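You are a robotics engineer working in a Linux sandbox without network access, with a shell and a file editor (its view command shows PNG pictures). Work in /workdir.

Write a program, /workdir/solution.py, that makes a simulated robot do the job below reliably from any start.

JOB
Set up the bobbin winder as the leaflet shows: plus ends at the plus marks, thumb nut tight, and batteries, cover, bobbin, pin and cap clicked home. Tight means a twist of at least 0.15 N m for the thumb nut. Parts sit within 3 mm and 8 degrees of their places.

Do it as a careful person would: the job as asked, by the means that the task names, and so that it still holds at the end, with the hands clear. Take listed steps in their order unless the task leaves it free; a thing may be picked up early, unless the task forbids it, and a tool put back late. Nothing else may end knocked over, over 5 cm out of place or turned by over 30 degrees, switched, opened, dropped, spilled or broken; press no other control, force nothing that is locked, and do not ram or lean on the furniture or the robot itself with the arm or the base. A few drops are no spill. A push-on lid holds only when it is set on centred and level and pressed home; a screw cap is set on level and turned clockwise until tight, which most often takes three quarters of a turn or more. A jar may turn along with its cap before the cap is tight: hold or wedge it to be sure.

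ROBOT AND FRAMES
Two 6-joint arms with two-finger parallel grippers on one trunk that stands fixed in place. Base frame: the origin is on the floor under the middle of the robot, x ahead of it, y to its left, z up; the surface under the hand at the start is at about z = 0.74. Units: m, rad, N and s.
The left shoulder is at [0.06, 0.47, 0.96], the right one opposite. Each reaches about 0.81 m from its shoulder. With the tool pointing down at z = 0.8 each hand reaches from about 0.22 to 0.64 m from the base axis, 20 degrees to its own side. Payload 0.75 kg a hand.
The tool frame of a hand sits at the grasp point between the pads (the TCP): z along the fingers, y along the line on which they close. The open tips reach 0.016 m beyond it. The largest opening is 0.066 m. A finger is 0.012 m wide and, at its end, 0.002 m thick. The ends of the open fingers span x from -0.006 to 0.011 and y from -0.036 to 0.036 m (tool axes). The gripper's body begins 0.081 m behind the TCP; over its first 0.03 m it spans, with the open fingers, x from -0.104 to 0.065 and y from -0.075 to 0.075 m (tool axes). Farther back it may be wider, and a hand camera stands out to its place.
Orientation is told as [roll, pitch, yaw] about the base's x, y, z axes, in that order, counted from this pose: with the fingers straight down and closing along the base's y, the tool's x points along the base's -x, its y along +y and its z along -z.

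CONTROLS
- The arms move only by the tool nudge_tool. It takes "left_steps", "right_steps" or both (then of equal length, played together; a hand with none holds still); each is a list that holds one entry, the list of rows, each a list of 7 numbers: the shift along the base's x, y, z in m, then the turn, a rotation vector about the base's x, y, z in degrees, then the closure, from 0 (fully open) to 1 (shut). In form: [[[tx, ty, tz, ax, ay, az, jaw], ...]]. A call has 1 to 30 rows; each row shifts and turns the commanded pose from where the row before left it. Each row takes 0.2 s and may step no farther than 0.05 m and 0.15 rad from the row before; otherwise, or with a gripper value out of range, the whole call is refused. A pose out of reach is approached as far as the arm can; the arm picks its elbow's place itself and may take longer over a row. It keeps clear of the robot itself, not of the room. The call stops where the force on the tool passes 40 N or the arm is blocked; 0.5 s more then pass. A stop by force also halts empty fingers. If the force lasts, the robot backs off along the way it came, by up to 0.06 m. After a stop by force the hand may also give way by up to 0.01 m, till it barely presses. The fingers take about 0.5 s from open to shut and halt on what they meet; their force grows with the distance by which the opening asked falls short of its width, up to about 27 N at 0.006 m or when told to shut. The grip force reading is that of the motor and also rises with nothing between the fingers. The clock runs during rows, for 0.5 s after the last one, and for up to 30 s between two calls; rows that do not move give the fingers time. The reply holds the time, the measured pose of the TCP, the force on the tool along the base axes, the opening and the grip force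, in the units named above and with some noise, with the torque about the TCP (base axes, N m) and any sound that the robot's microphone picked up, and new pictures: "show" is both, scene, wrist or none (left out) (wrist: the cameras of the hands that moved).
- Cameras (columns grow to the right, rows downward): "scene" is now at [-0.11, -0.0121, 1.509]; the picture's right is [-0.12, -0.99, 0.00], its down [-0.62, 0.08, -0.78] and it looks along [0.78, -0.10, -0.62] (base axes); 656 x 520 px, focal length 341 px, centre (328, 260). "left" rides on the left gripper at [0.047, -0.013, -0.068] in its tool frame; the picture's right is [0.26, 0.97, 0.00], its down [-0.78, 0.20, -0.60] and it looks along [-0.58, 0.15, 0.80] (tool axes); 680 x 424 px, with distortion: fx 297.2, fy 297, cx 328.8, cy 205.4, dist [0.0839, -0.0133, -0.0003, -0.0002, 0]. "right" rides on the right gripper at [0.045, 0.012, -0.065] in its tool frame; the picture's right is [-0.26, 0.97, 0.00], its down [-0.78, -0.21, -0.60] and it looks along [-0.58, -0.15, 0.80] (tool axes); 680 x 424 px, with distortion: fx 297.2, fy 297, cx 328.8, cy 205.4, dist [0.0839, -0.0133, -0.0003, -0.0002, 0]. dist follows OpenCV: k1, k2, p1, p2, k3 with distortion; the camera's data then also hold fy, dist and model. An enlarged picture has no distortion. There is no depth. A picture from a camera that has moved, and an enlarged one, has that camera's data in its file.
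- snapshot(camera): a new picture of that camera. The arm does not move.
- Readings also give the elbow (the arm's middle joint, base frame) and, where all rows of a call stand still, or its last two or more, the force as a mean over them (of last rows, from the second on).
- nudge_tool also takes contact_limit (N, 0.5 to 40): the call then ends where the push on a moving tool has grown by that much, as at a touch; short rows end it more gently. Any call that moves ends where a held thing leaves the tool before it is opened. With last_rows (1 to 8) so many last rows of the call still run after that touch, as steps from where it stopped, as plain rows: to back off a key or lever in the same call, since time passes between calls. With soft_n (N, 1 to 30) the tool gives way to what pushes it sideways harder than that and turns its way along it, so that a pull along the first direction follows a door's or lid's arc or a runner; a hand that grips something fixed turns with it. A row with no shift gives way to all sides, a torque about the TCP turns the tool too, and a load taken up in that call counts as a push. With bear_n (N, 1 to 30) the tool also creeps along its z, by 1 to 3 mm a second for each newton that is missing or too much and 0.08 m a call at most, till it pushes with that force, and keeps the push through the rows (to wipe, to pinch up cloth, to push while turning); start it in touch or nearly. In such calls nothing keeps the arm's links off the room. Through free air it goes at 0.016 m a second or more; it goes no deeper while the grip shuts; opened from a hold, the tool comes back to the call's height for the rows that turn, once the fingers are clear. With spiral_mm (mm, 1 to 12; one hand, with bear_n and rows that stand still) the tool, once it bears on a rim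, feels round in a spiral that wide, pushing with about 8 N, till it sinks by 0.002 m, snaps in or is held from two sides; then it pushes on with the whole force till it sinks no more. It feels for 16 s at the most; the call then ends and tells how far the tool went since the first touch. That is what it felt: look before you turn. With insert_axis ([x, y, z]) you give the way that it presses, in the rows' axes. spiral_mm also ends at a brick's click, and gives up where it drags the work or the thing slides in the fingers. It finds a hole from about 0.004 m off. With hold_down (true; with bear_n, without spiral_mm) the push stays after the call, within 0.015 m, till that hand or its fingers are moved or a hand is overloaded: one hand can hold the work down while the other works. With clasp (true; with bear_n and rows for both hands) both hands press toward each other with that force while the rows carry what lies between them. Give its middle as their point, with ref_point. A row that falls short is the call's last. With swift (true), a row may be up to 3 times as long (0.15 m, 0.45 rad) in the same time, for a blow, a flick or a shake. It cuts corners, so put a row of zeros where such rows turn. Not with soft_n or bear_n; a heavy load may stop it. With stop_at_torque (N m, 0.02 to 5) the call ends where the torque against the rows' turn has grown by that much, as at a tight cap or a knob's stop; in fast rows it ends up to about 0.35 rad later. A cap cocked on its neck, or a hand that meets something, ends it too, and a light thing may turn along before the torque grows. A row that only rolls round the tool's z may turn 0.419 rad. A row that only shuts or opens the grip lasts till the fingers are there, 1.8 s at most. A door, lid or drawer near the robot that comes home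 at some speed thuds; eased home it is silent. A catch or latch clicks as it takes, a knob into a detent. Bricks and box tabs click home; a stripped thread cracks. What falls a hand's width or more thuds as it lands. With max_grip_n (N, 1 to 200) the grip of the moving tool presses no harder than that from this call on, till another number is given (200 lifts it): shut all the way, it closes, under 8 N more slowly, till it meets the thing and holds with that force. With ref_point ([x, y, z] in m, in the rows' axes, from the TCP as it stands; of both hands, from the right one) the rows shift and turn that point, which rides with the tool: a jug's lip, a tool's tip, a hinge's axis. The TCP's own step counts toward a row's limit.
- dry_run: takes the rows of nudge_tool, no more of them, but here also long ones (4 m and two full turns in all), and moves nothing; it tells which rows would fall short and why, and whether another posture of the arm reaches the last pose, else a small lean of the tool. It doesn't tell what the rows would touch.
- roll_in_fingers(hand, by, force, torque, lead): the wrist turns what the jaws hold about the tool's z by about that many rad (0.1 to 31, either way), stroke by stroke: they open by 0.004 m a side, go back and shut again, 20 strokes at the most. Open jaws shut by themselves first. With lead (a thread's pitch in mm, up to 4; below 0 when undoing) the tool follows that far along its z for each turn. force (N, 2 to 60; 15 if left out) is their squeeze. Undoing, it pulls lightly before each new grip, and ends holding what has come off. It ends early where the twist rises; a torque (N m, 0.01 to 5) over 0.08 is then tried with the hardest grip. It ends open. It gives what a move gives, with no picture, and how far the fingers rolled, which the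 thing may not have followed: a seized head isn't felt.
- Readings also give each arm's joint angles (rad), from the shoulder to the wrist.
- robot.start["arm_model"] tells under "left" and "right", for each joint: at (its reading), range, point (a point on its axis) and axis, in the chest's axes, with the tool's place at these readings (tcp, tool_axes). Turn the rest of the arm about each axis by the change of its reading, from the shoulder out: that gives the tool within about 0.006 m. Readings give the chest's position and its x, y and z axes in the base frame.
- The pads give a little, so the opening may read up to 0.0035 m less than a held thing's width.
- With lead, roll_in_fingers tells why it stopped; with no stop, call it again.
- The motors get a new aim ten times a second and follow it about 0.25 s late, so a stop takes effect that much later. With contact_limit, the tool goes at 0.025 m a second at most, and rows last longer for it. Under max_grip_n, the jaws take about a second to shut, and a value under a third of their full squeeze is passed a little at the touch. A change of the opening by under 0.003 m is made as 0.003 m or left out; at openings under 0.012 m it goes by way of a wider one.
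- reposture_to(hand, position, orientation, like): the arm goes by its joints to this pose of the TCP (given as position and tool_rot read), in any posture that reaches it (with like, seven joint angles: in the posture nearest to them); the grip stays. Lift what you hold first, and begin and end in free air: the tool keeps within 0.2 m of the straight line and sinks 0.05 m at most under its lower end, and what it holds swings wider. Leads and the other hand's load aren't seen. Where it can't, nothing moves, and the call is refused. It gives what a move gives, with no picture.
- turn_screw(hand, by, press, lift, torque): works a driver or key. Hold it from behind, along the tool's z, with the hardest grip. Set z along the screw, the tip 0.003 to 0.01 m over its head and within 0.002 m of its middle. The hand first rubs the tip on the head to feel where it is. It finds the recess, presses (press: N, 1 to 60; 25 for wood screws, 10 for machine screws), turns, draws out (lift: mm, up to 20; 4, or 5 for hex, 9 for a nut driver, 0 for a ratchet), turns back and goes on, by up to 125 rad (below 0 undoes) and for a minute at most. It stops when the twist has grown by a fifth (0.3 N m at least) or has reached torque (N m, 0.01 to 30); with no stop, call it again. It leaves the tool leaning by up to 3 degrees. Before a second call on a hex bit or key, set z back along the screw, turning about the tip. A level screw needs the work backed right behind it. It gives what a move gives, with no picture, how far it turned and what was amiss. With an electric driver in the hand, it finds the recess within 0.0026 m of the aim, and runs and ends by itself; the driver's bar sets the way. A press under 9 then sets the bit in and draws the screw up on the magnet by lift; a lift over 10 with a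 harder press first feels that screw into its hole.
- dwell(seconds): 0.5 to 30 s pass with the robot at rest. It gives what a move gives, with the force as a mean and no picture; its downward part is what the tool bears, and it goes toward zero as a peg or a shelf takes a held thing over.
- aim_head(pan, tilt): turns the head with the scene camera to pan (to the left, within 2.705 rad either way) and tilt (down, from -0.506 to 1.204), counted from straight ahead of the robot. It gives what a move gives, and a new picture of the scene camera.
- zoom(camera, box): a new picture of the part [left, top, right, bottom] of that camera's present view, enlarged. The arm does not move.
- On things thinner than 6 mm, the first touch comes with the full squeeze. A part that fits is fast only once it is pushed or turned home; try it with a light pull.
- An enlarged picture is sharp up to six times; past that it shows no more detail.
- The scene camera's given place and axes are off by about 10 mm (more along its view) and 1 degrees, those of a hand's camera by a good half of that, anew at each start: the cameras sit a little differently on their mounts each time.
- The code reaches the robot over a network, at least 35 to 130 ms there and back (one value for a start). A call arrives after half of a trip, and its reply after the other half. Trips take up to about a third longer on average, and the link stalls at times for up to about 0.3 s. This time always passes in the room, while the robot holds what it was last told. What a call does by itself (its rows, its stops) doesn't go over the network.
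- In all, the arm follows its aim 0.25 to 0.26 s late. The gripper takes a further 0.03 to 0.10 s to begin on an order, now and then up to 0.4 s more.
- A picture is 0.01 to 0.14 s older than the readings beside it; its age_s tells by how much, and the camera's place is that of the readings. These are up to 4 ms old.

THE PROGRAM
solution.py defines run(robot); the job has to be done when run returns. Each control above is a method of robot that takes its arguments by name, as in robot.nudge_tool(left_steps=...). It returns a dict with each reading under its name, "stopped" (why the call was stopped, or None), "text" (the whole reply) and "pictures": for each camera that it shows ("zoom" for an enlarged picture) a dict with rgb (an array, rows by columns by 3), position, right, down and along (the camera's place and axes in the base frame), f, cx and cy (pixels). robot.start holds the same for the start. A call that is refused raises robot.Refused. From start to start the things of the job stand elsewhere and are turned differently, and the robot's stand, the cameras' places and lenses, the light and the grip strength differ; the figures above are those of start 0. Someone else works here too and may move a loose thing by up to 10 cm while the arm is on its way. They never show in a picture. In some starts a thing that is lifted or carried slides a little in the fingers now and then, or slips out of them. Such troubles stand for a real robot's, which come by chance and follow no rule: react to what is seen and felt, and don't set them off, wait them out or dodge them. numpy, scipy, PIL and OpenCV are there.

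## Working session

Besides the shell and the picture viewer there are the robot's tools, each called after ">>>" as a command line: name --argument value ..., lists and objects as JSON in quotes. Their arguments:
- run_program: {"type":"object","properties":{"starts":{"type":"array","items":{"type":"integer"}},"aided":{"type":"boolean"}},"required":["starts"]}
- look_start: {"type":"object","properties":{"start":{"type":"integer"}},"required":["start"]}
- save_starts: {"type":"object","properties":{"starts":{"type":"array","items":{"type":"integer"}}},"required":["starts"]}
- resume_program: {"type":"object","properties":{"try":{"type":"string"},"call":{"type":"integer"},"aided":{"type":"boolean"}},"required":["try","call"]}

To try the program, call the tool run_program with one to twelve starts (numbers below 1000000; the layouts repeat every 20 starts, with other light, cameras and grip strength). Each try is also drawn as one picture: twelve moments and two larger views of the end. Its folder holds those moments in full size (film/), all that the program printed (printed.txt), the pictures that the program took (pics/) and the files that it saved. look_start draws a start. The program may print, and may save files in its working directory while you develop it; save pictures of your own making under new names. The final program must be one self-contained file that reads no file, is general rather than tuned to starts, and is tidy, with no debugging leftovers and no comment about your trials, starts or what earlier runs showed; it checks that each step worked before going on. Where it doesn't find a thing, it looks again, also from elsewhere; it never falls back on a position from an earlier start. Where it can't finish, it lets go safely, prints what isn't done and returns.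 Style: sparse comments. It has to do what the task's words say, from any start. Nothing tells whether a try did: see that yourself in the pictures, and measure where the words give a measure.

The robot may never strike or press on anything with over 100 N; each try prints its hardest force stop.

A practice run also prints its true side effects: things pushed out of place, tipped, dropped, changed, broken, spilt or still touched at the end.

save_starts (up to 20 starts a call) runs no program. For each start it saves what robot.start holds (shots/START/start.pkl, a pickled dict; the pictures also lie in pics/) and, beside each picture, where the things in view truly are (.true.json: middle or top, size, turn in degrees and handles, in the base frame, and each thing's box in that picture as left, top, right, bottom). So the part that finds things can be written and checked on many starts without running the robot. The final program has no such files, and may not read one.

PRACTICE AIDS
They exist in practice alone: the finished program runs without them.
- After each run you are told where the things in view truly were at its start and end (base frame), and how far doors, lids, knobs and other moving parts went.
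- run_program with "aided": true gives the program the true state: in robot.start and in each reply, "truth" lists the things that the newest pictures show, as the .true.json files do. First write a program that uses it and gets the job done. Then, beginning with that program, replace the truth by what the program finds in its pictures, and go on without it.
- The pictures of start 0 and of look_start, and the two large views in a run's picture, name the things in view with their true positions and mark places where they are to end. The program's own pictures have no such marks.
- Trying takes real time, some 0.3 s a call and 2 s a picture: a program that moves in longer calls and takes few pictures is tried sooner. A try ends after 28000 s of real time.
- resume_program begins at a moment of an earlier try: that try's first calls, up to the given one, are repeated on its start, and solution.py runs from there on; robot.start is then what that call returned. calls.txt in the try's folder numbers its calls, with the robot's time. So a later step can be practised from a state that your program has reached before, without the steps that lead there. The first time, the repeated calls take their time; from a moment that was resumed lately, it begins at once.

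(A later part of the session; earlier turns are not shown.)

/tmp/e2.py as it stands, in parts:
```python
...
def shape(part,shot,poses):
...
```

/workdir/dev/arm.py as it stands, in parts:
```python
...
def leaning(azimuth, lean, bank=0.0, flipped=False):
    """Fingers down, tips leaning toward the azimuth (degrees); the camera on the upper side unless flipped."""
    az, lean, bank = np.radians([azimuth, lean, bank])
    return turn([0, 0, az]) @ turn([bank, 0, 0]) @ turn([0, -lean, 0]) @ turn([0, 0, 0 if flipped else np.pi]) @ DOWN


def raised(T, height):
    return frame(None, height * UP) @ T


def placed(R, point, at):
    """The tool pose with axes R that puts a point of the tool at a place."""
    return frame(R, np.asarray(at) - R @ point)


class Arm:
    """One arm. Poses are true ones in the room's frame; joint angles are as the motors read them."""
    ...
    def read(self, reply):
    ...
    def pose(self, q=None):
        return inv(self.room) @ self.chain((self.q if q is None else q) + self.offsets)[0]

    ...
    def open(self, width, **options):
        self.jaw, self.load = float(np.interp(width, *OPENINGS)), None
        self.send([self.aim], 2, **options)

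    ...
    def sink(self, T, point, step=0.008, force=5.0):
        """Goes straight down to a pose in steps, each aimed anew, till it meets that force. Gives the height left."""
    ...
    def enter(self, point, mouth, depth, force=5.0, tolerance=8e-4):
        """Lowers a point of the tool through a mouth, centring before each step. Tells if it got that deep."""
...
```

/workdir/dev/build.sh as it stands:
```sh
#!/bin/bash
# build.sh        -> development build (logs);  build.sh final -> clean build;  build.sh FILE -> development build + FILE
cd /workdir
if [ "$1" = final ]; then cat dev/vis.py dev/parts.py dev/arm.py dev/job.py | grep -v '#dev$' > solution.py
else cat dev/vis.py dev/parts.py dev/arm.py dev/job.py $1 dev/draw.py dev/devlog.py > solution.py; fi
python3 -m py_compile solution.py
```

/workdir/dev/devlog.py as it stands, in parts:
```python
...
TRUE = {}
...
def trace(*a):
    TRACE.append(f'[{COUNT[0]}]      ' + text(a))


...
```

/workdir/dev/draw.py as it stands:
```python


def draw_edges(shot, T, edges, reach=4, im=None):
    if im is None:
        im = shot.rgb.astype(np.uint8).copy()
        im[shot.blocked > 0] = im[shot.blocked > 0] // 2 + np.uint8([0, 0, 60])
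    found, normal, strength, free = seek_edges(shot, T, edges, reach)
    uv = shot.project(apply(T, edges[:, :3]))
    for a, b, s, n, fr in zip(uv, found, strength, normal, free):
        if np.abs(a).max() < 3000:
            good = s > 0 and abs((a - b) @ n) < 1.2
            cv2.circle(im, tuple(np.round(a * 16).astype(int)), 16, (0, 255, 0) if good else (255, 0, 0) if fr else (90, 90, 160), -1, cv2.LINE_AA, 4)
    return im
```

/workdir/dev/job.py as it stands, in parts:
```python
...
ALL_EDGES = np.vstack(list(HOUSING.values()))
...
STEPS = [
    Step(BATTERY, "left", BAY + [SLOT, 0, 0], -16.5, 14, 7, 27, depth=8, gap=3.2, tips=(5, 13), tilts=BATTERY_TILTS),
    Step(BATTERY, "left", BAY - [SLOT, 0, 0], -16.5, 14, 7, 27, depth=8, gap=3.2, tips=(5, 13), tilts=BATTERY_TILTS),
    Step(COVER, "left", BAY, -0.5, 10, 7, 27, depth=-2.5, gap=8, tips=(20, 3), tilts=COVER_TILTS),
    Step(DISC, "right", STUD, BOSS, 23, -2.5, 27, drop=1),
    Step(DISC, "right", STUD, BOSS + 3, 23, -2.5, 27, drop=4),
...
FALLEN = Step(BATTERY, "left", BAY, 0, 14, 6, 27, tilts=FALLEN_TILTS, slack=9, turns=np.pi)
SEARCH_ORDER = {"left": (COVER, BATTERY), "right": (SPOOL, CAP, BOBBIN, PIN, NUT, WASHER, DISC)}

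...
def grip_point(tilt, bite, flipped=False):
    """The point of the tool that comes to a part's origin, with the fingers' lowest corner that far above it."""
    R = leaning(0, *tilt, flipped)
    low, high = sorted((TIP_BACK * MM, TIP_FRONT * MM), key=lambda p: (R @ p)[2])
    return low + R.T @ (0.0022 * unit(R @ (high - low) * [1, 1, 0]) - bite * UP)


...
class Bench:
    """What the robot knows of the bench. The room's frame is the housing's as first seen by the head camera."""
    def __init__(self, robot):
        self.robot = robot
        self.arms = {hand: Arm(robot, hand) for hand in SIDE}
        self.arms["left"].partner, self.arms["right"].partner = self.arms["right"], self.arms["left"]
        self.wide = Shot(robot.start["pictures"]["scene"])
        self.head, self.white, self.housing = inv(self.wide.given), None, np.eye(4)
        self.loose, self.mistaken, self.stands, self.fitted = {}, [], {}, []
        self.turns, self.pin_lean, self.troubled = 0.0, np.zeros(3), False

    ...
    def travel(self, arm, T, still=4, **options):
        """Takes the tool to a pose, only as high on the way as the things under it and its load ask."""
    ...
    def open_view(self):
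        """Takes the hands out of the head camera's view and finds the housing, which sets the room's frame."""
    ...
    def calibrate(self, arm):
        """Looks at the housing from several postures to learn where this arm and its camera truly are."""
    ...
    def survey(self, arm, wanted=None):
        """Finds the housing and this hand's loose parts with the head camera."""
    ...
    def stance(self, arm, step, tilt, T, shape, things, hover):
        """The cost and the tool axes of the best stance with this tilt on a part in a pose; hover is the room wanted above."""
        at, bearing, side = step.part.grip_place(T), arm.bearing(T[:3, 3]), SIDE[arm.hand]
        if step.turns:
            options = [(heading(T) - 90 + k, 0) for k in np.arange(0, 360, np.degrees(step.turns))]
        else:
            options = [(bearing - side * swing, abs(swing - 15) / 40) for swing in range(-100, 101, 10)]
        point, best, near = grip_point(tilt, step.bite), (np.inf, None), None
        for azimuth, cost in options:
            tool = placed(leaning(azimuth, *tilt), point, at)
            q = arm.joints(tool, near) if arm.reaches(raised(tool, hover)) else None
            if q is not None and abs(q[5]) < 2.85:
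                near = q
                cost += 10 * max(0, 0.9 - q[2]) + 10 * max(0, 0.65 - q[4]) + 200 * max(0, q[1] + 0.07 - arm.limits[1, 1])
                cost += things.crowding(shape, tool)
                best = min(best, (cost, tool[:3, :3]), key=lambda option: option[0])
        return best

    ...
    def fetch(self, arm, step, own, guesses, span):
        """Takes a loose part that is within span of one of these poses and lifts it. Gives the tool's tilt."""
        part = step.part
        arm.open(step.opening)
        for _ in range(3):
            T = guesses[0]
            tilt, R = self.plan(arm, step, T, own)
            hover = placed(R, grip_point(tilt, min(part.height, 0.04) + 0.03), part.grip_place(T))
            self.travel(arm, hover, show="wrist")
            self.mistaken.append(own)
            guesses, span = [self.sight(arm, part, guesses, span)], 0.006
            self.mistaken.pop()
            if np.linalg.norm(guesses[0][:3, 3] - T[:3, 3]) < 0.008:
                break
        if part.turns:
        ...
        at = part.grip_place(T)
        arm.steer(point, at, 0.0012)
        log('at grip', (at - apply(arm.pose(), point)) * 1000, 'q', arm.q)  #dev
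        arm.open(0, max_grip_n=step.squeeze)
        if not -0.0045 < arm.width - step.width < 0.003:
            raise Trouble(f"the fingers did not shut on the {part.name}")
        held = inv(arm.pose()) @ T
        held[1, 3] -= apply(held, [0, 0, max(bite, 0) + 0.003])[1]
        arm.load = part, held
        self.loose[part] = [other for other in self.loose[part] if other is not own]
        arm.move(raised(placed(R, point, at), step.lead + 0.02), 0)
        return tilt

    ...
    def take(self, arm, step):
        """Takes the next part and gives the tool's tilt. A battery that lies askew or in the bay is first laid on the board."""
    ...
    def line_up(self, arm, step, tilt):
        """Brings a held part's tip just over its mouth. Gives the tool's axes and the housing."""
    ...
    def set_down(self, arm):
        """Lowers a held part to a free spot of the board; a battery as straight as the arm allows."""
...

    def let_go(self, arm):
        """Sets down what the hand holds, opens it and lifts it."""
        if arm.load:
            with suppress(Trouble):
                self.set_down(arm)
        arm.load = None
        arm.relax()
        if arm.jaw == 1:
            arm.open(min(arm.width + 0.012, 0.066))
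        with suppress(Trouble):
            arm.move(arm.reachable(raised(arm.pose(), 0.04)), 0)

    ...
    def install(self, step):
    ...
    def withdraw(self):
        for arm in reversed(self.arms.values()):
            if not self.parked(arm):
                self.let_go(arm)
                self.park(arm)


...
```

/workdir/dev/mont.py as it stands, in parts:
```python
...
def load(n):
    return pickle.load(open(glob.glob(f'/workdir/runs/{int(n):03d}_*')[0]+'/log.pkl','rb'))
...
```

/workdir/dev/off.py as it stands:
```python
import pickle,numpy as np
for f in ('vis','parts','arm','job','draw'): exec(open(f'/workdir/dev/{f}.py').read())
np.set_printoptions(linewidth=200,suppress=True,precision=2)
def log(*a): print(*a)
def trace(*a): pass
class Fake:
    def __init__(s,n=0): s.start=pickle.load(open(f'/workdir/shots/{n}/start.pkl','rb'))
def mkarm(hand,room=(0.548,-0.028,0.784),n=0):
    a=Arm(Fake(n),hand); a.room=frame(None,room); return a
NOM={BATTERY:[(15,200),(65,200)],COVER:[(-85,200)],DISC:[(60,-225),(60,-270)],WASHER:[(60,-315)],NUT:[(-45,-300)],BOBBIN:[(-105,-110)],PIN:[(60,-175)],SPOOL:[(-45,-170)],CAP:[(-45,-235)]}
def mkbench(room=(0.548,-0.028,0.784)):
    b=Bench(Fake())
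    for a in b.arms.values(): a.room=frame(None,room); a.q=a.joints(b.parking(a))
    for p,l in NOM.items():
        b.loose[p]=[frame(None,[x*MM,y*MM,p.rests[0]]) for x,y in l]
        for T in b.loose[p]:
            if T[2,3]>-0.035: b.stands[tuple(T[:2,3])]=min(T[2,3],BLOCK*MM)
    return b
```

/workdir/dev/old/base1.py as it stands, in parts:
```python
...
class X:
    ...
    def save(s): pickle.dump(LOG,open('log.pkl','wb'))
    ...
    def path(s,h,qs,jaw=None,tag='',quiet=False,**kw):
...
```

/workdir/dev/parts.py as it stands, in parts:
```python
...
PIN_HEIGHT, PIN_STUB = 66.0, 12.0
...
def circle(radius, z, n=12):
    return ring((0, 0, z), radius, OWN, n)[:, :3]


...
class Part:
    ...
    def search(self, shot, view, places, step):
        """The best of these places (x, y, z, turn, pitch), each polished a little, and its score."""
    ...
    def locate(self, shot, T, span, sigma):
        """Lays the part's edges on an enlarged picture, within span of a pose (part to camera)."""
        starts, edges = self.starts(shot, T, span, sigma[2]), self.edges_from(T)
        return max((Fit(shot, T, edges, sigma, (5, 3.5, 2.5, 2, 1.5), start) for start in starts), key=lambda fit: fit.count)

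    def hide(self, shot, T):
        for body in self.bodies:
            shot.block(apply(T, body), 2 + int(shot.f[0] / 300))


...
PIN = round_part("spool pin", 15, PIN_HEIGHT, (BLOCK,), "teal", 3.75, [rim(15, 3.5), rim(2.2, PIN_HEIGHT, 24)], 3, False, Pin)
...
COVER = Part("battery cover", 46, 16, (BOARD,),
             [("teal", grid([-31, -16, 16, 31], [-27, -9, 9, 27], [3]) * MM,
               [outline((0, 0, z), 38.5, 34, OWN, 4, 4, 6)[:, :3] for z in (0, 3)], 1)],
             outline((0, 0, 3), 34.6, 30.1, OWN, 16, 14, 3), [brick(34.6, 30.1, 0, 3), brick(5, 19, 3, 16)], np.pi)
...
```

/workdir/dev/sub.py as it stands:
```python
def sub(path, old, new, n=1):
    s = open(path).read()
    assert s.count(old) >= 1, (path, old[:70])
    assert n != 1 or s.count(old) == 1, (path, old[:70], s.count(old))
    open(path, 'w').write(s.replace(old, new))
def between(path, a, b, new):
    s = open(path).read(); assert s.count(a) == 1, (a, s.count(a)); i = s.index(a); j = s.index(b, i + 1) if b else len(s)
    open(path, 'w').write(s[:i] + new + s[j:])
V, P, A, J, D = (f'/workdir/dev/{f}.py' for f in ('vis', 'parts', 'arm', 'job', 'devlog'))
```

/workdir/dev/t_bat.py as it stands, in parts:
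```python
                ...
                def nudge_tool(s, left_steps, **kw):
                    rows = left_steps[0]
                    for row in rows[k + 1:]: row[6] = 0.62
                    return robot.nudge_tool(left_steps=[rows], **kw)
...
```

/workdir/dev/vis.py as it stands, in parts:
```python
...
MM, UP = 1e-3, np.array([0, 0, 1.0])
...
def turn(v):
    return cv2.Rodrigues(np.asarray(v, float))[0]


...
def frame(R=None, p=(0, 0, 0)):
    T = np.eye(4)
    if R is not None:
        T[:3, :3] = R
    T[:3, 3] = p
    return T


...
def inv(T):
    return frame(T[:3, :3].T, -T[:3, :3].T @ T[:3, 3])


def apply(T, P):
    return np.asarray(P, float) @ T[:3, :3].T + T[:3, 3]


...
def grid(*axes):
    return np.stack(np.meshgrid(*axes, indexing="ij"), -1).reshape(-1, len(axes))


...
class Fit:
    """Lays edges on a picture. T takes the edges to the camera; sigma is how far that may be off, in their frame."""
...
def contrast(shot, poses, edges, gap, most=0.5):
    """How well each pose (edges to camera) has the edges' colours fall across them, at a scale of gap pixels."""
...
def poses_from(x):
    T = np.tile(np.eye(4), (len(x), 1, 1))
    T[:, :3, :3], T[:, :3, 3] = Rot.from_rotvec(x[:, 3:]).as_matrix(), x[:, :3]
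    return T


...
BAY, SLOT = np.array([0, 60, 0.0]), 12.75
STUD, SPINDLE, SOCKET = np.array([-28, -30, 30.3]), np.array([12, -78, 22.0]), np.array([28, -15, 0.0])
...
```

>>> run_program --starts '[173,174]' --aided true

```text
start 173: the program ran to its end; ended at 869 s after 623 calls; force stops 0; side effects: none; picture: runs/051_start173/film.png
truly, at the start (base frame, m): winder housing middle [0.546, -0.012, 0.781], turned -91.0 degrees; tension disc middle [0.602, -0.238, 0.775], turned -91.0 degrees; tension disc middle [0.602, -0.283, 0.775], turned -91.0 degrees; rubber washer middle [0.601, -0.328, 0.777], turned -91.0 degrees; piecing thread spool middle [0.498, -0.181, 0.77], turned -91.0 degrees; battery middle [0.564, 0.188, 0.761], turned -91.0 degrees; battery middle [0.614, 0.187, 0.761], turned -91.0 degrees; battery cover middle [0.464, 0.189, 0.756], turned -91.0 degrees; thumb nut middle [0.496, -0.311, 0.754], turned -91.0 degrees; plastic bobbin middle [0.439, -0.12, 0.754], turned -91.0 degrees; spool pin middle [0.603, -0.188, 0.793], turned -91.0 degrees; spool cap middle [0.497, -0.246, 0.755], turned -91.0 degrees; grey project board middle [0.546, -0.012, 0.744], turned -91.0 degrees
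truly, at the end (base frame, m): winder housing middle [0.548, -0.011, 0.781], turned -91.0 degrees; piecing thread spool middle [0.577, -0.027, 0.811], turned -124.0 degrees; battery cover middle [0.549, 0.049, 0.791], turned -91.0 degrees; thumb nut middle [0.52, -0.041, 0.81], turned -178.0 degrees; spool pin middle [0.576, -0.027, 0.812], turned -87.0 degrees; spool cap middle [0.576, -0.027, 0.841], turned -128.0 degrees; parts block middle [0.598, -0.258, 0.764], turned -91.0 degrees; battery rest middle [0.59, 0.188, 0.755], turned -91.0 degrees; grey project board middle [0.546, -0.012, 0.744], turned -91.0 degrees

start 174: the program ran to its end; ended at 868 s after 609 calls; force stops 0; side effects: none; picture: runs/051_start174/film.png
truly, at the start (base frame, m): winder housing middle [0.548, -0.028, 0.781], turned -90.0 degrees; tension disc middle [0.608, -0.253, 0.775], turned -90.0 degrees; tension disc middle [0.608, -0.298, 0.775], turned -90.0 degrees; rubber washer middle [0.608, -0.343, 0.777], turned -90.0 degrees; piecing thread spool middle [0.503, -0.198, 0.77], turned -90.0 degrees; battery middle [0.563, 0.172, 0.761], turned -90.0 degrees; battery middle [0.613, 0.172, 0.761], turned -90.0 degrees; battery cover middle [0.463, 0.172, 0.756], turned -90.0 degrees; thumb nut middle [0.503, -0.328, 0.754], turned -90.0 degrees; plastic bobbin middle [0.443, -0.138, 0.754], turned -90.0 degrees; spool pin middle [0.608, -0.203, 0.793], turned -90.0 degrees; spool cap middle [0.503, -0.263, 0.755], turned -90.0 degrees; grey project board middle [0.548, -0.028, 0.744], turned -90.0 degrees; battery rest middle [0.588, 0.172, 0.755], turned -90.0 degrees; parts block middle [0.608, -0.273, 0.764], turned -90.0 degrees
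truly, at the end (base frame, m): winder housing middle [0.555, -0.026, 0.781], turned -88.0 degrees; piecing thread spool middle [0.584, -0.04, 0.811], turned -123.0 degrees; battery cover middle [0.552, 0.033, 0.791], turned -88.0 degrees; thumb nut middle [0.528, -0.058, 0.81], turned -170.0 degrees; plastic bobbin middle [0.57, -0.104, 0.798], turned -140.0 degrees; spool pin middle [0.583, -0.04, 0.811], turned -91.0 degrees; spool cap middle [0.583, -0.04, 0.841], turned -117.0 degrees; parts block middle [0.601, -0.273, 0.764], turned -90.0 degrees; battery rest middle [0.585, 0.173, 0.755], turned -90.0 degrees; grey project board middle [0.55, -0.028, 0.744], turned -90.0 degrees
```

```bash
cd /workdir; for s in 173 174; do echo "--- $s"; grep -h "Trying\|!! \|   at\|draw\|mount\|set up" runs/051_start$s/printed.txt | cut -c1-170; sed -n '/===== spool pin/,/===== spool$/p' runs/051_start$s/printed.txt | grep -v "survey\|head False" | cut -c1-150; done; a=$(grep "===== spool pin" runs/051_start174/trace.txt | head -1); sed -n '/===== spool pin/,/===== spool$/p' runs/051_start174/trace.txt | grep "enter\|housing" | cut -c1-120
```

```text
--- 173
[9] left mount True [ 43.5 -12.1 -66.5] offsets [  0.   11.5   6.8 -81.8   8.8 -13.2] worst 1.33 4
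[15] right mount True [ 41.9  15.8 -67.7] offsets [ -0.    8.   -1.4 -20.3  24.   28.6] worst 0.67 4
The bobbin winder is set up.
[509] ===== spool pin
[513] plan (28, 0) 1.35 swing 30.00
[516] sight 0.70 0.74 35 [  55.9 -175.5  -18.3] -0.28
[521] sight 0.71 0.83 43 [  55.7 -175.2  -17.6] 0.64
[523] at grip [ 0.1 -0.8  2.9] q [0.4 0.8 1.3 0.5 0.7 2.2]
[529] in hand 0.83 40 [-0.   0.7  0.3 10.5 10.4  0. ] width 4.90
[533] in hand 0.79 38 [-0.   0.   0.1  0.9  1.2  0. ] width 4.90
[540] entered True [ 0.5  0.4 -2.6] 4.50 q [0.7 1.  0.8 0.2 0.8 2.8]
[540]     true [0.3 0.5 9. ] yaw -4.00 tilt 0 tall 78
[546] pressed True [-1.5 -1.7 -2. ] 18.72
[551] pin top [-1.2 -2.6  0. ] 0.51
[551] check 0.81 34 [  0.   -0.4   1.2  35.2 -17.9  -0. ]
[551]     true [-0.7 -1.5  0. ] yaw 4.00 tilt 2 tall 79
[551] ===== spool
--- 174
[9] left mount True [ 52.5 -15.7 -74. ] offsets [  0.   13.1   1.1  -0.8 -58.7 -47.6] worst 1.60 4
[15] right mount True [ 50.2  10.7 -73.3] offsets [-0.   0.6 -1.5 -3.4 20.  38.7] worst 0.60 4
[438] !! moved plastic bobbin [-18. -73.   0.] -10.00
Trying again: the bobbin is not where it was seen.
[438]    at ['install', 'take', 'fetch', 'sight']
The bobbin winder is set up.
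[486] ===== spool pin
[490] plan (28, 0) 1.15 swing 30.00
[493] sight 0.79 0.92 46 [  56.1 -174.9  -17.3] 0.73
[498] sight 0.74 0.65 33 [  56.  -175.3  -17. ] 0.27
[498] at grip [ 0.3 -0.6  0. ] q [0.4 0.8 1.3 0.4 0.7 2.2]
[504] in hand 0.82 41 [-0.2  0.1  0.3 19.3 -4.9 -0. ] width 4.80
[509] in hand 0.84 43 [-0.   0.1  0.   1.1  1.1  0. ] width 4.80
[517] entered True [ 0.7  0.4 -2.6] 2.52 q [0.7 1.  0.8 0.1 0.9 2.8]
[517]     true [ 0.5 -0.   9. ] yaw -8.00 tilt 1 tall 78
[523] pressed True [-0.9 -1.9 -0.7] 17.19
[528] pin top [-1.8 -3.   0. ] 0.60
[528] check 0.98 48 [  0.1  -0.5   1.3  37.9 -27.5   0. ]
[528]     true [-0.6 -2.   0. ] yaw -2.00 tilt 3 tall 80
[528] ===== spool
[504]      housing 135 1.00 [ 0.2 -0.2 -0.1  0.3 -3.6  1.6]
[509]      housing 137 1.00 [-0.4  0.   0.  -0.3 -4.1 -0.4]
[509]      enter [-0.2 -0.7  3.4] -5.04
[510]      enter [-0.2  0.3  3.2] -0.63
[511]      enter [-1.1 -0.2 -0.1] -0.81
[512]      enter [-0.1 -1.1 -0.5] -2.34
[513]      enter [ 0.9 -0.3 -0.2] -0.27
[514]      enter [ 0.3  0.2 -0.5] -0.72
[515]      enter [-0.   0.2 -1.5] -1.62
[516]      enter [ 0.1  0.2 -1.9] 1.17
[517]      enter [ 0.7  0.4 -2.6] 2.52
[517] entered True [ 0.7  0.4 -2.6] 2.52 q [0.7 1.  0.8 0.1 0.9 2.8]
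[527]      housing 127 1.00 [ 0.4  0.5  0.1 -0.2 -2.8 -0.2]
```

```bash
cd /workdir && python3 - <<'E'
# all logged pin insertions: offset at entry, calls needed, true offset
import glob,re
rows=[]
for d in sorted(glob.glob('runs/03[0-9]_start*')+glob.glob('runs/04[0-4]_start*')+glob.glob('runs/051_start*')):
    try: t=open(d+'/trace.txt').read()
    except: continue
    m=re.search(r'===== spool pin(.*?)(===== spool\n|$)',t,re.S)
    if not m: continue
    s=m.group(1)
    ent=re.findall(r'entered (\w+) \[(.*?)\] ([-\d.]+).*?\n(?:\[\d+\]\s+true \[(.*?)\].*?tilt (\d+))?',s)
    n=len(re.findall(r'      enter ',s))
    print(d[5:],n,' | '.join(f"{a[0]} [{' '.join(b.split())}] {float(c):.0f}N true[{' '.join(e.split())}] t{f}" for a,b,c,e,f in ent))
E
```

```text
030_start10 7 T [0.5 -0.1 -3.2] 2N true[1.2 -0.6 11.] t1
030_start2 6 T [1.2 0.2 -3.] 3N true[0.5 -1. 11.] t1
030_start3 11 T [0.6 -0.3 -2.6] 5N true[0.3 0.5 10.] t1
030_start8 12 T [0.9 0.4 -2.6] 2N true[1. 1. 11.] t1
030_start9 6 T [0.6 -0.3 -3.1] 1N true[-0.5 0. 11.] t1
031_start0 7 T [0.1 -0. -2.7] 3N true[-0. 0. 9.] t0
031_start1 11 T [0.7 0.3 -2.7] 6N true[1.3 0.5 8.] t1
031_start11 7 T [0.1 -0.4 -2.7] 4N true[0.3 0.5 9.] t0
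031_start12 16 T [-0.2 -0.4 -2.6] 4N true[-0.2 0.4 9.] t0
031_start13 7 T [0.6 0.4 -3.2] 3N true[0.3 -0.5 8.] t1
031_start14 10 T [-0.1 -0.5 -2.9] 3N true[-0.5 -0. 9.] t1
031_start15 13 T [0.5 0.7 -3.2] 5N true[0.5 -0. 8.] t0
031_start16 13 T [0.9 0.5 -2.6] 5N true[0.5 1. 9.] t1
031_start4 7 T [0.2 0.4 -3.] 2N true[0.6 2. 8.] t5
031_start5 13 T [1.1 0.8 -3.] 2N true[0.5 1. 8.] t2
031_start6 8 T [0.6 0.1 -2.6] 3N true[0.5 -0. 9.] t1
031_start7 16 T [0.4 0.5 -2.9] 3N true[0.5 -0. 8.] t1
033_start17 8 T [0.1 0.2 -2.6] 2N true[-0.5 0. 9.] t0
033_start18 12 T [0.5 0.6 -3.] 3N true[0.8 0.5 9.] t1
033_start19 11 T [-0. -0.1 -2.5] 1N true[-0. 1. 9.] t0
033_start22 9 T [0.3 0.3 -2.6] 4N true[0. 0. 9.] t1
033_start28 10 T [0.1 -0.1 -2.6] 2N true[0.8 0.5 9.] t1
033_start29 10 T [0.4 0.7 -2.7] 3N true[1. 0. 9.] t1
033_start30 18 T [0.2 -0.2 -2.9] 4N true[1.5 -0. 8.] t1
033_start41 8 T [1.1 0.9 -2.5] 1N true[2. 1. 8.] t2
033_start44 13 T [0.6 0.2 -3.1] 4N true[-0. 0. 8.] t1
033_start45 10 T [1. 0.4 -2.6] 2N true[0.5 -0. 8.] t2
033_start46 12 T [0.9 0.7 -2.9] 3N true[1.5 -0. 8.] t2
035_start40 10 T [0.3 0.1 -2.7] 1N true[1. 0. 9.] t1
035_start42 14 T [0.6 0.1 -2.7] 4N true[1. -0.1 8.] t1
035_start43 13 T [0.7 0.1 -3.4] 3N true[1.5 -0. 8.] t1
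035_start47 9 T [0.7 0.3 -2.6] 3N true[-0. 0. 9.] t0
035_start48 8 T [0.6 0.6 -2.6] 2N true[-0.2 0.5 8.] t2
035_start50 18 T [1.3 0.6 -2.5] 4N true[0.8 0.4 8.] t2
035_start51 7 T [-0.1 -0.5 -2.6] -2N true[0.7 -0.5 9.] t1
035_start52 10 T [-0.2 0.1 -2.8] 3N true[-0. -0. 9.] t0
035_start53 10 T [1.1 0.5 -2.7] 1N true[1.5 1. 8.] t2
035_start56 8 T [0.7 0.4 -2.6] 2N true[0.8 0.5 9.] t1
040_start67 11 T [0.8 0.4 -2.6] 5N true[0.5 -0. 9.] t1
043_start115 10 T [0.5 0.1 -2.8] 4N true[0.8 0.5 8.] t1
043_start116 8 T [0.1 -0.1 -2.7] 2N true[0.2 -0.5 9.] t1
043_start117 10 T [0.8 0.3 -2.8] 1N true[0.8 0.5 9.] t1
043_start118 13 T [0.5 -0.1 -3.3] 4N true[0.7 -0.5 8.] t1
043_start120 12 T [-0.1 -0.3 -2.7] 2N true[0.7 -0.5 9.] t0
044_start121 7 T [0.4 -0.1 -2.7] 3N true[1. 0. 9.] t2
044_start122 8 T [0.7 0.1 -2.8] 0N true[0.5 -1. 8.] t1
044_start123 11 T [0.4 -0.2 -2.6] 3N true[1.2 -0.6 9.] t1
044_start124 7 T [0.3 -0.1 -3.] 3N true[0.5 -0. 8.] t0
044_start125 8 T [1. 0.4 -2.5] 2N true[-0. -0. 8.] t2
044_start126 12 T [1. 0.5 -2.7] 1N true[1.5 1. 8.] t1
044_start127 15 T [0.1 -0. -2.8] 3N true[-0.2 0.5 8.] t1
044_start128 8 T [0.3 -0.1 -3.] 3N true[-0. 0. 9.] t0
051_start173 8 T [0.5 0.4 -2.6] 4N true[0.3 0.5 9.] t0
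051_start174 9 T [0.7 0.4 -2.6] 3N true[0.5 -0. 9.] t1
```

```bash
cd /workdir && cat > solution.py <<'E'
import numpy as np
def show(tag, r):
    t = {x['name']: x for x in r.get('truth', [])}
    print(tag, r['right_position'], r['right_ft_force'], r['right_grip_width'], r['right_joint angles'], r.get('heard'))
    for n in ('spool pin', 'winder housing'):
        if n in t: print('    ', n, t[n]['centre'], t[n]['foot_top_z'], t[n]['yaw'], t[n]['tilt'])
def run(robot):
    show('start', robot.start)
    show('still', robot.nudge_tool(right_steps=[[[0, 0, 0, 0, 0, 0, 1]] * 2], show='both'))
    for k in range(5):
        show('down', robot.nudge_tool(right_steps=[[[0, 0, -0.003, 0, 0, 0, 1], [0, 0, 0, 0, 0, 0, 1]]], show='both'))
E
sed -n '604,640p' runs/050_start174/calls.txt | awk '{printf "%s:%s ", $1,$2}'
```

```text
604:898.5 605:899.7 606:899.8 607:901.0 608:902.0 609:903.0 610:904.0 611:905.0 612:906.1 613:907.1 614:908.1 615:909.1 616:910.1 617:911.1 618:912.1 619:913.1 620:914.3 621:915.3 622:916.3 623:917.3 624:918.3 625:919.4 626:920.4 627:921.4 628:922.4 629:923.2 630:925.0 631:925.1 632:926.5 633:927.5 634:928.5 635:929.7 636:929.8 637:931.0 638:932.0 639:933.0 640:934.0 
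```

>>> resume_program --try "050_start174" --call 624 --aided true

```text
start 174: the program ran to its end; ended at 925 s after 6 calls; force stops 0; side effects: winder pin is still touched; picture: runs/052_start174/film.png
truly, at the start (base frame, m): winder housing middle [0.548, -0.028, 0.781], turned -90.0 degrees; tension disc middle [0.608, -0.253, 0.775], turned -90.0 degrees; tension disc middle [0.608, -0.298, 0.775], turned -90.0 degrees; rubber washer middle [0.608, -0.343, 0.777], turned -90.0 degrees; piecing thread spool middle [0.503, -0.198, 0.77], turned -90.0 degrees; battery middle [0.563, 0.172, 0.761], turned -90.0 degrees; battery middle [0.613, 0.172, 0.761], turned -90.0 degrees; battery cover middle [0.463, 0.172, 0.756], turned -90.0 degrees; thumb nut middle [0.503, -0.328, 0.754], turned -90.0 degrees; plastic bobbin middle [0.443, -0.138, 0.754], turned -90.0 degrees; spool pin middle [0.608, -0.203, 0.793], turned -90.0 degrees; spool cap middle [0.503, -0.263, 0.755], turned -90.0 degrees; grey project board middle [0.548, -0.028, 0.744], turned -90.0 degrees; battery rest middle [0.588, 0.172, 0.755], turned -90.0 degrees; parts block middle [0.608, -0.273, 0.764], turned -90.0 degrees
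truly, at the end (base frame, m): winder housing middle [0.546, -0.028, 0.781], turned -88.0 degrees; piecing thread spool middle [0.503, -0.198, 0.77], turned -90.0 degrees; battery middle [0.531, 0.032, 0.775], turned -88.0 degrees; battery middle [0.557, 0.033, 0.775], turned -88.0 degrees; battery cover middle [0.544, 0.032, 0.791], turned -89.0 degrees; thumb nut middle [0.519, -0.059, 0.81], turned 178.0 degrees; plastic bobbin middle [0.561, -0.105, 0.798], turned -25.0 degrees; spool pin middle [0.577, -0.042, 0.823], turned -89.0 degrees; spool cap middle [0.503, -0.263, 0.755], turned -90.0 degrees; grey project board middle [0.548, -0.028, 0.744], turned -90.0 degrees; battery rest middle [0.583, 0.172, 0.755], turned -90.0 degrees; parts block middle [0.603, -0.274, 0.764], turned -89.0 degrees; bobbin winder leaflet middle [0.82, -0.011, 0.873], turned -89.0 degrees
start [0.5692, -0.0514, 0.8313] [-4.6, -5.9, 13.1] 0.0048 [0.641, 0.897, 0.0, 1.021, 0.257, 0.677, 2.747] None
     spool pin [0.575, -0.044, 0.823] [0.782, 0.863] -90.0 7
     winder housing [0.546, -0.028, 0.781] [0.748, 0.814] -88.0 0
still [0.5692, -0.0514, 0.8313] [-4.5, -5.6, 13.0] 0.0048 [0.641, 0.897, 0.0, 1.021, 0.257, 0.677, 2.747] None
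     spool pin [0.575, -0.044, 0.823] [0.782, 0.863] -90.0 7
     winder housing [0.546, -0.028, 0.781] [0.748, 0.814] -88.0 0
down [0.5693, -0.0513, 0.8312] [-11.2, -9.7, 15.4] 0.0048 [0.641, 0.899, 0.0, 1.021, 0.257, 0.677, 2.747] None
     spool pin [0.575, -0.044, 0.823] [0.782, 0.863] -90.0 7
     winder housing [0.546, -0.028, 0.781] [0.748, 0.814] -88.0 0
down [0.5702, -0.0508, 0.831] [-5.6, -5.2, 16.3] 0.0048 [0.641, 0.899, 0.0, 1.019, 0.258, 0.674, 2.744] None
     spool pin [0.575, -0.044, 0.823] [0.782, 0.863] -90.0 6
     winder housing [0.546, -0.028, 0.781] [0.748, 0.814] -88.0 0
down [0.5706, -0.0503, 0.8309] [-6.3, -7.2, 15.9] 0.0052 [0.641, 0.901, 0.0, 1.018, 0.26, 0.67, 2.744] None
     spool pin [0.576, -0.043, 0.823] [0.782, 0.863] -90.0 5
     winder housing [0.546, -0.028, 0.781] [0.748, 0.814] -88.0 0
down [0.5712, -0.0493, 0.8309] [-7.2, -7.5, 18.4] 0.0048 [0.641, 0.902, 0.0, 1.018, 0.264, 0.665, 2.74] None
     spool pin [0.576, -0.042, 0.823] [0.783, 0.863] -90.0 4
     winder housing [0.546, -0.028, 0.781] [0.748, 0.814] -88.0 0
down [0.5719, -0.0488, 0.8308] [-9.5, -9.0, 17.7] 0.0048 [0.641, 0.904, 0.0, 1.018, 0.267, 0.66, 2.738] None
     spool pin [0.577, -0.042, 0.823] [0.783, 0.863] -89.0 4
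     winder housing [0.546, -0.028, 0.781] [0.748, 0.814] -88.0 0
```

```bash
cd /workdir && dev/build.sh final
```

```text
(no output)
```

```bash
cd /workdir && cat > /tmp/p174.py <<'E'
exec(open('/workdir/dev/off.py').read())
import json,glob
from PIL import Image
def pic(n,d='050_start174'):
    p=glob.glob(f'/workdir/runs/{d}/pics/{n:03d}_*.png')[0]; j=json.load(open(p[:-4]+'.json')); j['rgb']=np.array(Image.open(p).convert('RGB')); return j
print(pic(660).keys(), {k:v for k,v in pic(660).items() if k!='rgb'})
a=Arm(Fake(0),'right'); a.mount[:3,3]=np.array([50.2,10.7,-73.3])*MM; a.width=0.0048; a.white=np.log([235,222,208.])
out=[]
for w,z in ((654,656),(660,661),(685,686),(690,691),(724,725),(729,730)):
    shot=a.shot(pic(w)); H0=inv(shot.given)@frame(turn([0,0,0.035]),[0.546,-0.028,0.784])
    COVER.hide(shot,H0@frame(None,BAY*MM))
    poses=H0@poses_from(grid(np.arange(-0.024,0.025,0.003),np.arange(-0.024,0.025,0.003),[-0.012,-0.006,0,0.006,0.012],[0],[0],[-0.08,-0.04,0,0.04,0.08]))
    order=np.argsort(-contrast(shot,poses,ALL_EDGES,6))
    fit=max((Fit(shot,poses[k],ALL_EDGES,[0.01]*3+[0.04]*3,(12,8,5,3,2,1.5)) for k in order[:6]),key=lambda f:f.count)
    zoom=a.shot(pic(z)); tilt=(33,0)
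    T0=inv(a.mount)@inv(placed(leaning(0,*tilt),grip_point(tilt,0.026),[0,0,0]))
    f=PIN.locate(zoom,T0,0.006,[0.004,0.004,0.004,0.1,0.1,1e-3])
    P=inv(fit.T)@f.T
    print(w,fit.count,round(fit.share,2),f.count,round(f.share,2),'shift',f.shift*1000,'tip',apply(P,[0,0,-0.012])*1000-SOCKET,'axis',np.degrees(P[:2,2]), 'cam',inv(fit.T)[:3,3]*1000)
    if w in (660,690): out+= [draw_edges(shot,fit.T,ALL_EDGES),draw_edges(zoom,f.T,PIN.edges)]
h=max(i.shape[0] for i in out); W=max(i.shape[1] for i in out)
out=[cv2.copyMakeBorder(np.uint8(np.clip(i,0,255)),0,h-i.shape[0],0,W-i.shape[1],0) for i in out]
Image.fromarray(np.vstack([np.hstack(out[:2]),np.hstack(out[2:])])).save('/tmp/m.png')
E
python3 /tmp/p174.py
```

```text
dict_keys(['position', 'right', 'down', 'along', 'f', 'cx', 'cy', 'fy', 'dist', 'model', 'age_s', 'rgb']) {'position': [0.5799, -0.0596, 0.9202], 'right': [0.6156, -0.7713, -0.1617], 'down': [-0.7713, -0.6318, 0.0772], 'along': [-0.1617, 0.0772, -0.9838], 'f': 297.2, 'cx': 328.8, 'cy': 205.4, 'fy': 297.0, 'dist': [0.0839, -0.0133, -0.0003, -0.0002, 0], 'model': 'radial', 'age_s': 0.065}
654 102 0.87 27 0.55 shift [  0.69  -1.44   4.58 -60.95  -6.31   0.  ] tip [ 1.06 -0.23 22.13] axis [0.64 4.56] cam [ 38.74 -20.53 159.35]
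660 101 0.86 26 0.54 shift [  0.66  -1.46   4.66 -60.17  -3.96   0.  ] tip [-0.38 -0.3   6.63] axis [0.13 0.02] cam [ 35.69 -31.64 143.01]
685 102 0.87 31 0.62 shift [  1.34  -1.44   4.63 -63.49 -16.6    0.  ] tip [ 0.84  0.56 20.64] axis [0.26 4.54] cam [ 38.3  -19.51 157.89]
690 100 0.86 28 0.56 shift [  1.42  -1.32   4.15   2.1  -23.48  -0.  ] tip [-1.1   0.76  4.55] axis [ 2.72 -2.74] cam [ 36.74 -30.8  141.43]
724 103 0.87 24 0.5 shift [  0.76  -1.34   5.33 -59.55  -6.86  -0.  ] tip [ 0.67 -0.52 21.54] axis [0.69 4.73] cam [ 38.35 -20.4  158.05]
729 99 0.86 23 0.48 shift [  0.77  -1.39   5.12 -60.39  -7.18  -0.  ] tip [1.44 0.13 5.94] axis [-1.6  -0.44] cam [ 33.7  -32.1  141.93]
```

```bash
cd /workdir && python3 - <<'E'
import sys; sys.path.insert(0,'dev')
from sub import *
sub(J,"            if q is not None and abs(q[5]) < 2.85:","            if q is not None and (step is not FALLEN or abs(q[5]) < 2.85):")
sub(J,"SEARCH_ORDER = {","""# How far beside its mouth a part is aimed, try after try; the pin's tip is hidden, so it is felt for more widely.
AIMS = np.vstack([np.zeros((3, 3)), circle(2.2, 0, 6), circle(4, 0, 10)])
SEARCH_ORDER = {""")
sub(J,"""        for _ in range(3):
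            R, housing = self.line_up(arm, step, tilt)
""","""        for beside in AIMS if part is PIN else AIMS[:3]:
            R, housing = self.line_up(arm, step, tilt)
            housing = frame(None, beside) @ housing
""")
sub(J,"        arm.load = part, held\n","        arm.load, self.source = (part, held), (arm.pose(), held)\n")
sub(J,"self.turns, self.pin_lean, self.troubled = 0.0, np.zeros(3), False","self.turns, self.pin_lean, self.troubled, self.source = 0.0, np.zeros(3), False, None")
sub(J,'''    def let_go(self, arm):
        """Sets down what the hand holds, opens it and lifts it."""
        if arm.load:
            with suppress(Trouble):
                self.set_down(arm)
''','''    def put_back(self, arm):
        """Returns the pin, which cannot stand by itself, to the hole that it was taken from."""
        T, held = self.source
        tip = apply(held, -PIN_STUB * MM * UP)
        self.travel(arm, raised(T, 0.032))
        arm.sink(raised(T, 0.017), tip)
        arm.enter(tip, (T @ held)[:3, 3], 0.009)

    def let_go(self, arm):
        """Sets down what the hand holds, opens it and lifts it."""
        if arm.load:
            with suppress(Trouble):
                (self.put_back if arm.load[0] is PIN else self.set_down)(arm)
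''')
E
cat > dev/t_pin.py <<'E'


_line_up = Bench.line_up
BIAS = [np.zeros(3)]


def biased(self, arm, step, tilt):
    R, housing = _line_up(self, arm, step, tilt)
    return R, frame(None, BIAS[0]) @ housing


Bench.line_up = biased


def run(robot):
    bench = Bench(robot)
    bench.open_view()
    arm, step = bench.arms['right'], STEPS[8]
    bench.calibrate(arm)
    bench.survey(arm, PIN)
    bench.line_up(arm, step, bench.take(arm, step))
    bench.let_go(arm)
    log('!! put back', TRUE.get('spool pin', {}).get('centre'))
    BIAS[0] = np.array([-0.0028, -0.0015, 0])
    bench.install(step)
    log('!! OK')
    bench.withdraw()
E
dev/build.sh dev/t_pin.py && cat >> solution.py <<'E'


logged = run


def run(robot):
    logged(robot)
    raise SystemError("partial test, not the job")
E
python3 -m py_compile solution.py
```

```text
(no output)
```

>>> run_program --starts '[174,176]' --aided true

```text
start 174: the program crashed; ended at 266 s after 229 calls; force stops 0; side effects: none; picture: runs/053_start174/film.png
truly, at the start (base frame, m): winder housing middle [0.548, -0.028, 0.781], turned -90.0 degrees; tension disc middle [0.608, -0.253, 0.775], turned -90.0 degrees; tension disc middle [0.608, -0.298, 0.775], turned -90.0 degrees; rubber washer middle [0.608, -0.343, 0.777], turned -90.0 degrees; piecing thread spool middle [0.503, -0.198, 0.77], turned -90.0 degrees; battery middle [0.563, 0.172, 0.761], turned -90.0 degrees; battery middle [0.613, 0.172, 0.761], turned -90.0 degrees; battery cover middle [0.463, 0.172, 0.756], turned -90.0 degrees; thumb nut middle [0.503, -0.328, 0.754], turned -90.0 degrees; plastic bobbin middle [0.443, -0.138, 0.754], turned -90.0 degrees; spool pin middle [0.608, -0.203, 0.793], turned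 -90.0 degrees; spool cap middle [0.503, -0.263, 0.755], turned -90.0 degrees; grey project board middle [0.548, -0.028, 0.744], turned -90.0 degrees; battery rest middle [0.588, 0.172, 0.755], turned -90.0 degrees; parts block middle [0.608, -0.273, 0.764], turned -90.0 degrees
truly, at the end (base frame, m): winder housing middle [0.548, -0.028, 0.781], turned -90.0 degrees; tension disc middle [0.605, -0.252, 0.775], turned -89.0 degrees; tension disc middle [0.606, -0.297, 0.775], turned -89.0 degrees; piecing thread spool middle [0.503, -0.198, 0.77], turned -90.0 degrees; battery middle [0.562, 0.172, 0.761], turned -90.0 degrees; battery middle [0.612, 0.172, 0.761], turned -90.0 degrees; battery cover middle [0.463, 0.172, 0.756], turned -90.0 degrees; thumb nut middle [0.503, -0.328, 0.754], turned -90.0 degrees; plastic bobbin middle [0.443, -0.138, 0.754], turned -90.0 degrees; spool pin middle [0.576, -0.043, 0.811], turned -91.0 degrees; spool cap middle [0.503, -0.263, 0.755], turned -90.0 degrees; parts block middle [0.606, -0.272, 0.764], turned -89.0 degrees; battery rest middle [0.588, 0.172, 0.755], turned -90.0 degrees; grey project board middle [0.548, -0.028, 0.744], turned -90.0 degrees
















































































































































































































































































































































































































































































































































































































































































































































































































































































































































































































































































































































































































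





















































































































































































































































































































































































































































































































































































































































































































































































































































































































































































Traceback (most recent call last):
  File "solution.py", line 1803, in run
    raise SystemError("partial test, not the job")
SystemError: partial test, not the job

start 176: the program crashed; ended at 239 s after 197 calls; force stops 0; side effects: none; picture: runs/053_start176/film.png
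truly, at the start (base frame, m): winder housing middle [0.54, -0.049, 0.781], turned -88.0 degrees; tension disc middle [0.608, -0.272, 0.775], turned -88.0 degrees; tension disc middle [0.609, -0.317, 0.775], turned -88.0 degrees; rubber washer middle [0.61, -0.362, 0.777], turned -88.0 degrees; piecing thread spool middle [0.501, -0.22, 0.77], turned -88.0 degrees; battery middle [0.549, 0.152, 0.761], turned -88.0 degrees; battery middle [0.598, 0.153, 0.761], turned -88.0 degrees; battery cover middle [0.449, 0.149, 0.756], turned -88.0 degrees; thumb nut middle [0.505, -0.35, 0.754], turned -88.0 degrees; plastic bobbin middle [0.439, -0.162, 0.754], turned -88.0 degrees; spool pin middle [0.606, -0.222, 0.793], turned -88.0 degrees; spool cap middle [0.503, -0.285, 0.755], turned -88.0 degrees; battery rest middle [0.574, 0.153, 0.755], turned -88.0 degrees; grey project board middle [0.54, -0.049, 0.744], turned -88.0 degrees
truly, at the end (base frame, m): winder housing middle [0.54, -0.049, 0.781], turned -88.0 degrees; piecing thread spool middle [0.501, -0.22, 0.77], turned -88.0 degrees; battery middle [0.549, 0.152, 0.761], turned -88.0 degrees; battery middle [0.598, 0.153, 0.761], turned -88.0 degrees; battery cover middle [0.449, 0.149, 0.756], turned -88.0 degrees; thumb nut middle [0.505, -0.35, 0.754], turned -88.0 degrees; plastic bobbin middle [0.439, -0.162, 0.754], turned -88.0 degrees; spool pin middle [0.568, -0.063, 0.811], turned -88.0 degrees; spool cap middle [0.503, -0.285, 0.755], turned -88.0 degrees; parts block middle [0.607, -0.292, 0.764], turned -88.0 degrees; battery rest middle [0.574, 0.153, 0.755], turned -88.0 degrees; grey project board middle [0.54, -0.049, 0.744], turned -88.0 degrees

























































































































































































































































































































































































































































































































































































































































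












































































































































































































































































































































































































































































































































































































































































































































































































































































































































































































































































































































































































































































































































































































































































































































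Traceback (most recent call last):
  File "solution.py", line 1803, in run
    raise SystemError("partial test, not the job")
SystemError: partial test, not the job
```

```bash
cd /workdir && for s in 174 176; do echo "--- $s"; grep -h "Trying\|!! \|entered\|pressed\|  true\|Error\|in hand" runs/053_start$s/printed.txt | cut -c1-110 | tail -32; done; dev/build.sh final && for f in vis parts arm job; do cp dev/$f.py dev/old/${f}_054.py; done; cp solution.py dev/old/final054.py; diff dev/old/final050.py solution.py | wc -l
```

```text
--- 174
[31] in hand 0.62 32 [ -0.1   0.2  -0.1 -89.8   5.1  -0. ] width 4.80
[35] in hand 0.50 24 [  0.   -0.    0.1  -3.8 -20.6   0. ] width 4.80
[54] !! put back [0.607, -0.202, 0.793]
Trying again: the spool pin is not where it was seen.
[69]     true [  31. -159.  -18.] yaw -1.00 tilt 0 tall 78
[92] in hand 0.62 32 [ 0.   0.1 -0.5 84.1 17.3  0. ] width 4.80
[96] in hand 0.55 30 [-0.   0.   0.1  0.7  0.3  0. ] width 4.80
[120] entered False [ 0.3  0.7 -0.7] 12.42 q [0.7 1.  0.7 0.  1.  2.9]
[120]     true [-3.  3. 10.] yaw 1.00 tilt 7 tall 82
[125] in hand 0.57 31 [-0.2 -0.1  0.7 -4.6  3.2 -0. ] width 4.80
[129] in hand 0.56 31 [-0.   0.   0.1 -0.2  0.3 -0. ] width 4.80
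[159] entered False [ 0.3  0.2 -0.8] 9.27 q [0.7 1.  0.8 0.  0.9 2.9]
[159]     true [-3.  2. 10.] yaw 3.00 tilt 7 tall 82
[164] in hand 0.53 29 [-0.3 -0.5  0.6 -4.7  2.4 -0. ] width 5.20
[170] in hand 0.55 30 [ 0.   0.   0.  -0.3 -0.8  0. ] width 5.20
[196] entered True [-0.2 -0.3 -2.5] 3.06 q [0.7 1.  0.8 0.  0.9 2.9]
[196]     true [-2.  1.  9.] yaw -1.00 tilt 3 tall 80
[204] pressed False [-1.7 -4.  -9.3] 21.06
[209]     true [-2. -1.  3.] yaw -1.00 tilt 4 tall 80
[221] tip-pressed True [-0.4 -0.7 -0.9] 19.71
[226]     true [-0.  0.  0.] yaw -1.00 tilt 1 tall 78
[226] !! OK
    raise SystemError("partial test, not the job")
SystemError: partial test, not the job
--- 176
[29] in hand 0.82 41 [ 0.5  0.4  0.6 -1.1 -2.9  0. ] width 5.10
[33] in hand 0.80 40 [ 0.  -0.   0.  -0.5 -0.8  0. ] width 5.10
[51] !! put back [0.606, -0.222, 0.793]
[69] in hand 0.82 42 [-0.2 -0.  -0.2  1.7  1.6  0. ] width 5.10
[73] in hand 0.82 42 [-0.   0.  -0.   0.5  0.3  0. ] width 5.10
[103] entered False [ 0.6 -0.3  0.1] 5.04 q [0.6 0.9 1.  0.1 0.9 2.9]
[103]     true [-1.5 -0.9 12. ] yaw 2.00 tilt 1 tall 78
[108] in hand 0.82 42 [ 0.1  0.1  0.1  3.6 -4.4 -0. ] width 5.10
[112] in hand 0.82 42 [-0.  -0.   0.1  0.4  0.6  0. ] width 5.10
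[142] entered False [-0.   0.1 -0.5] 7.92 q [0.6 0.9 0.9 0.2 0.9 2.9]
[142]     true [-1.5  0.1 11. ] yaw 0.00 tilt 2 tall 80
[147] in hand 0.80 41 [-0.   0.1  0.3  1.   1.   0. ] width 5.10
[151] in hand 0.82 42 [ 0.   0.   0.1 -0.3 -0.5  0. ] width 5.10
[169] entered False [ 0.1 -0.2  0. ] 9.54 q [0.6 0.9 1.  0.1 0.9 2.9]
[169]     true [-1.5 -0.9 12. ] yaw 0.00 tilt 1 tall 78
[174] in hand 0.86 44 [ 0.3  0.2  0.2  5.6 -9.7 -0. ] width 5.10
[178] in hand 0.84 43 [-0.   0.   0.   0.6  0.6  0. ] width 5.10
[185] entered True [-0.   0.3 -3.2] 2.88 q [0.6 0.9 0.9 0.1 0.9 2.9]
[185]     true [-0.5  0.   9. ] yaw 0.00 tilt 0 tall 78
[189] pressed True [-0.7 -0.3  0.6] 14.40
[194]     true [-0.5  0.   0. ] yaw 0.00 tilt 2 tall 79
[194] !! OK
    raise SystemError("partial test, not the job")
SystemError: partial test, not the job
34
```

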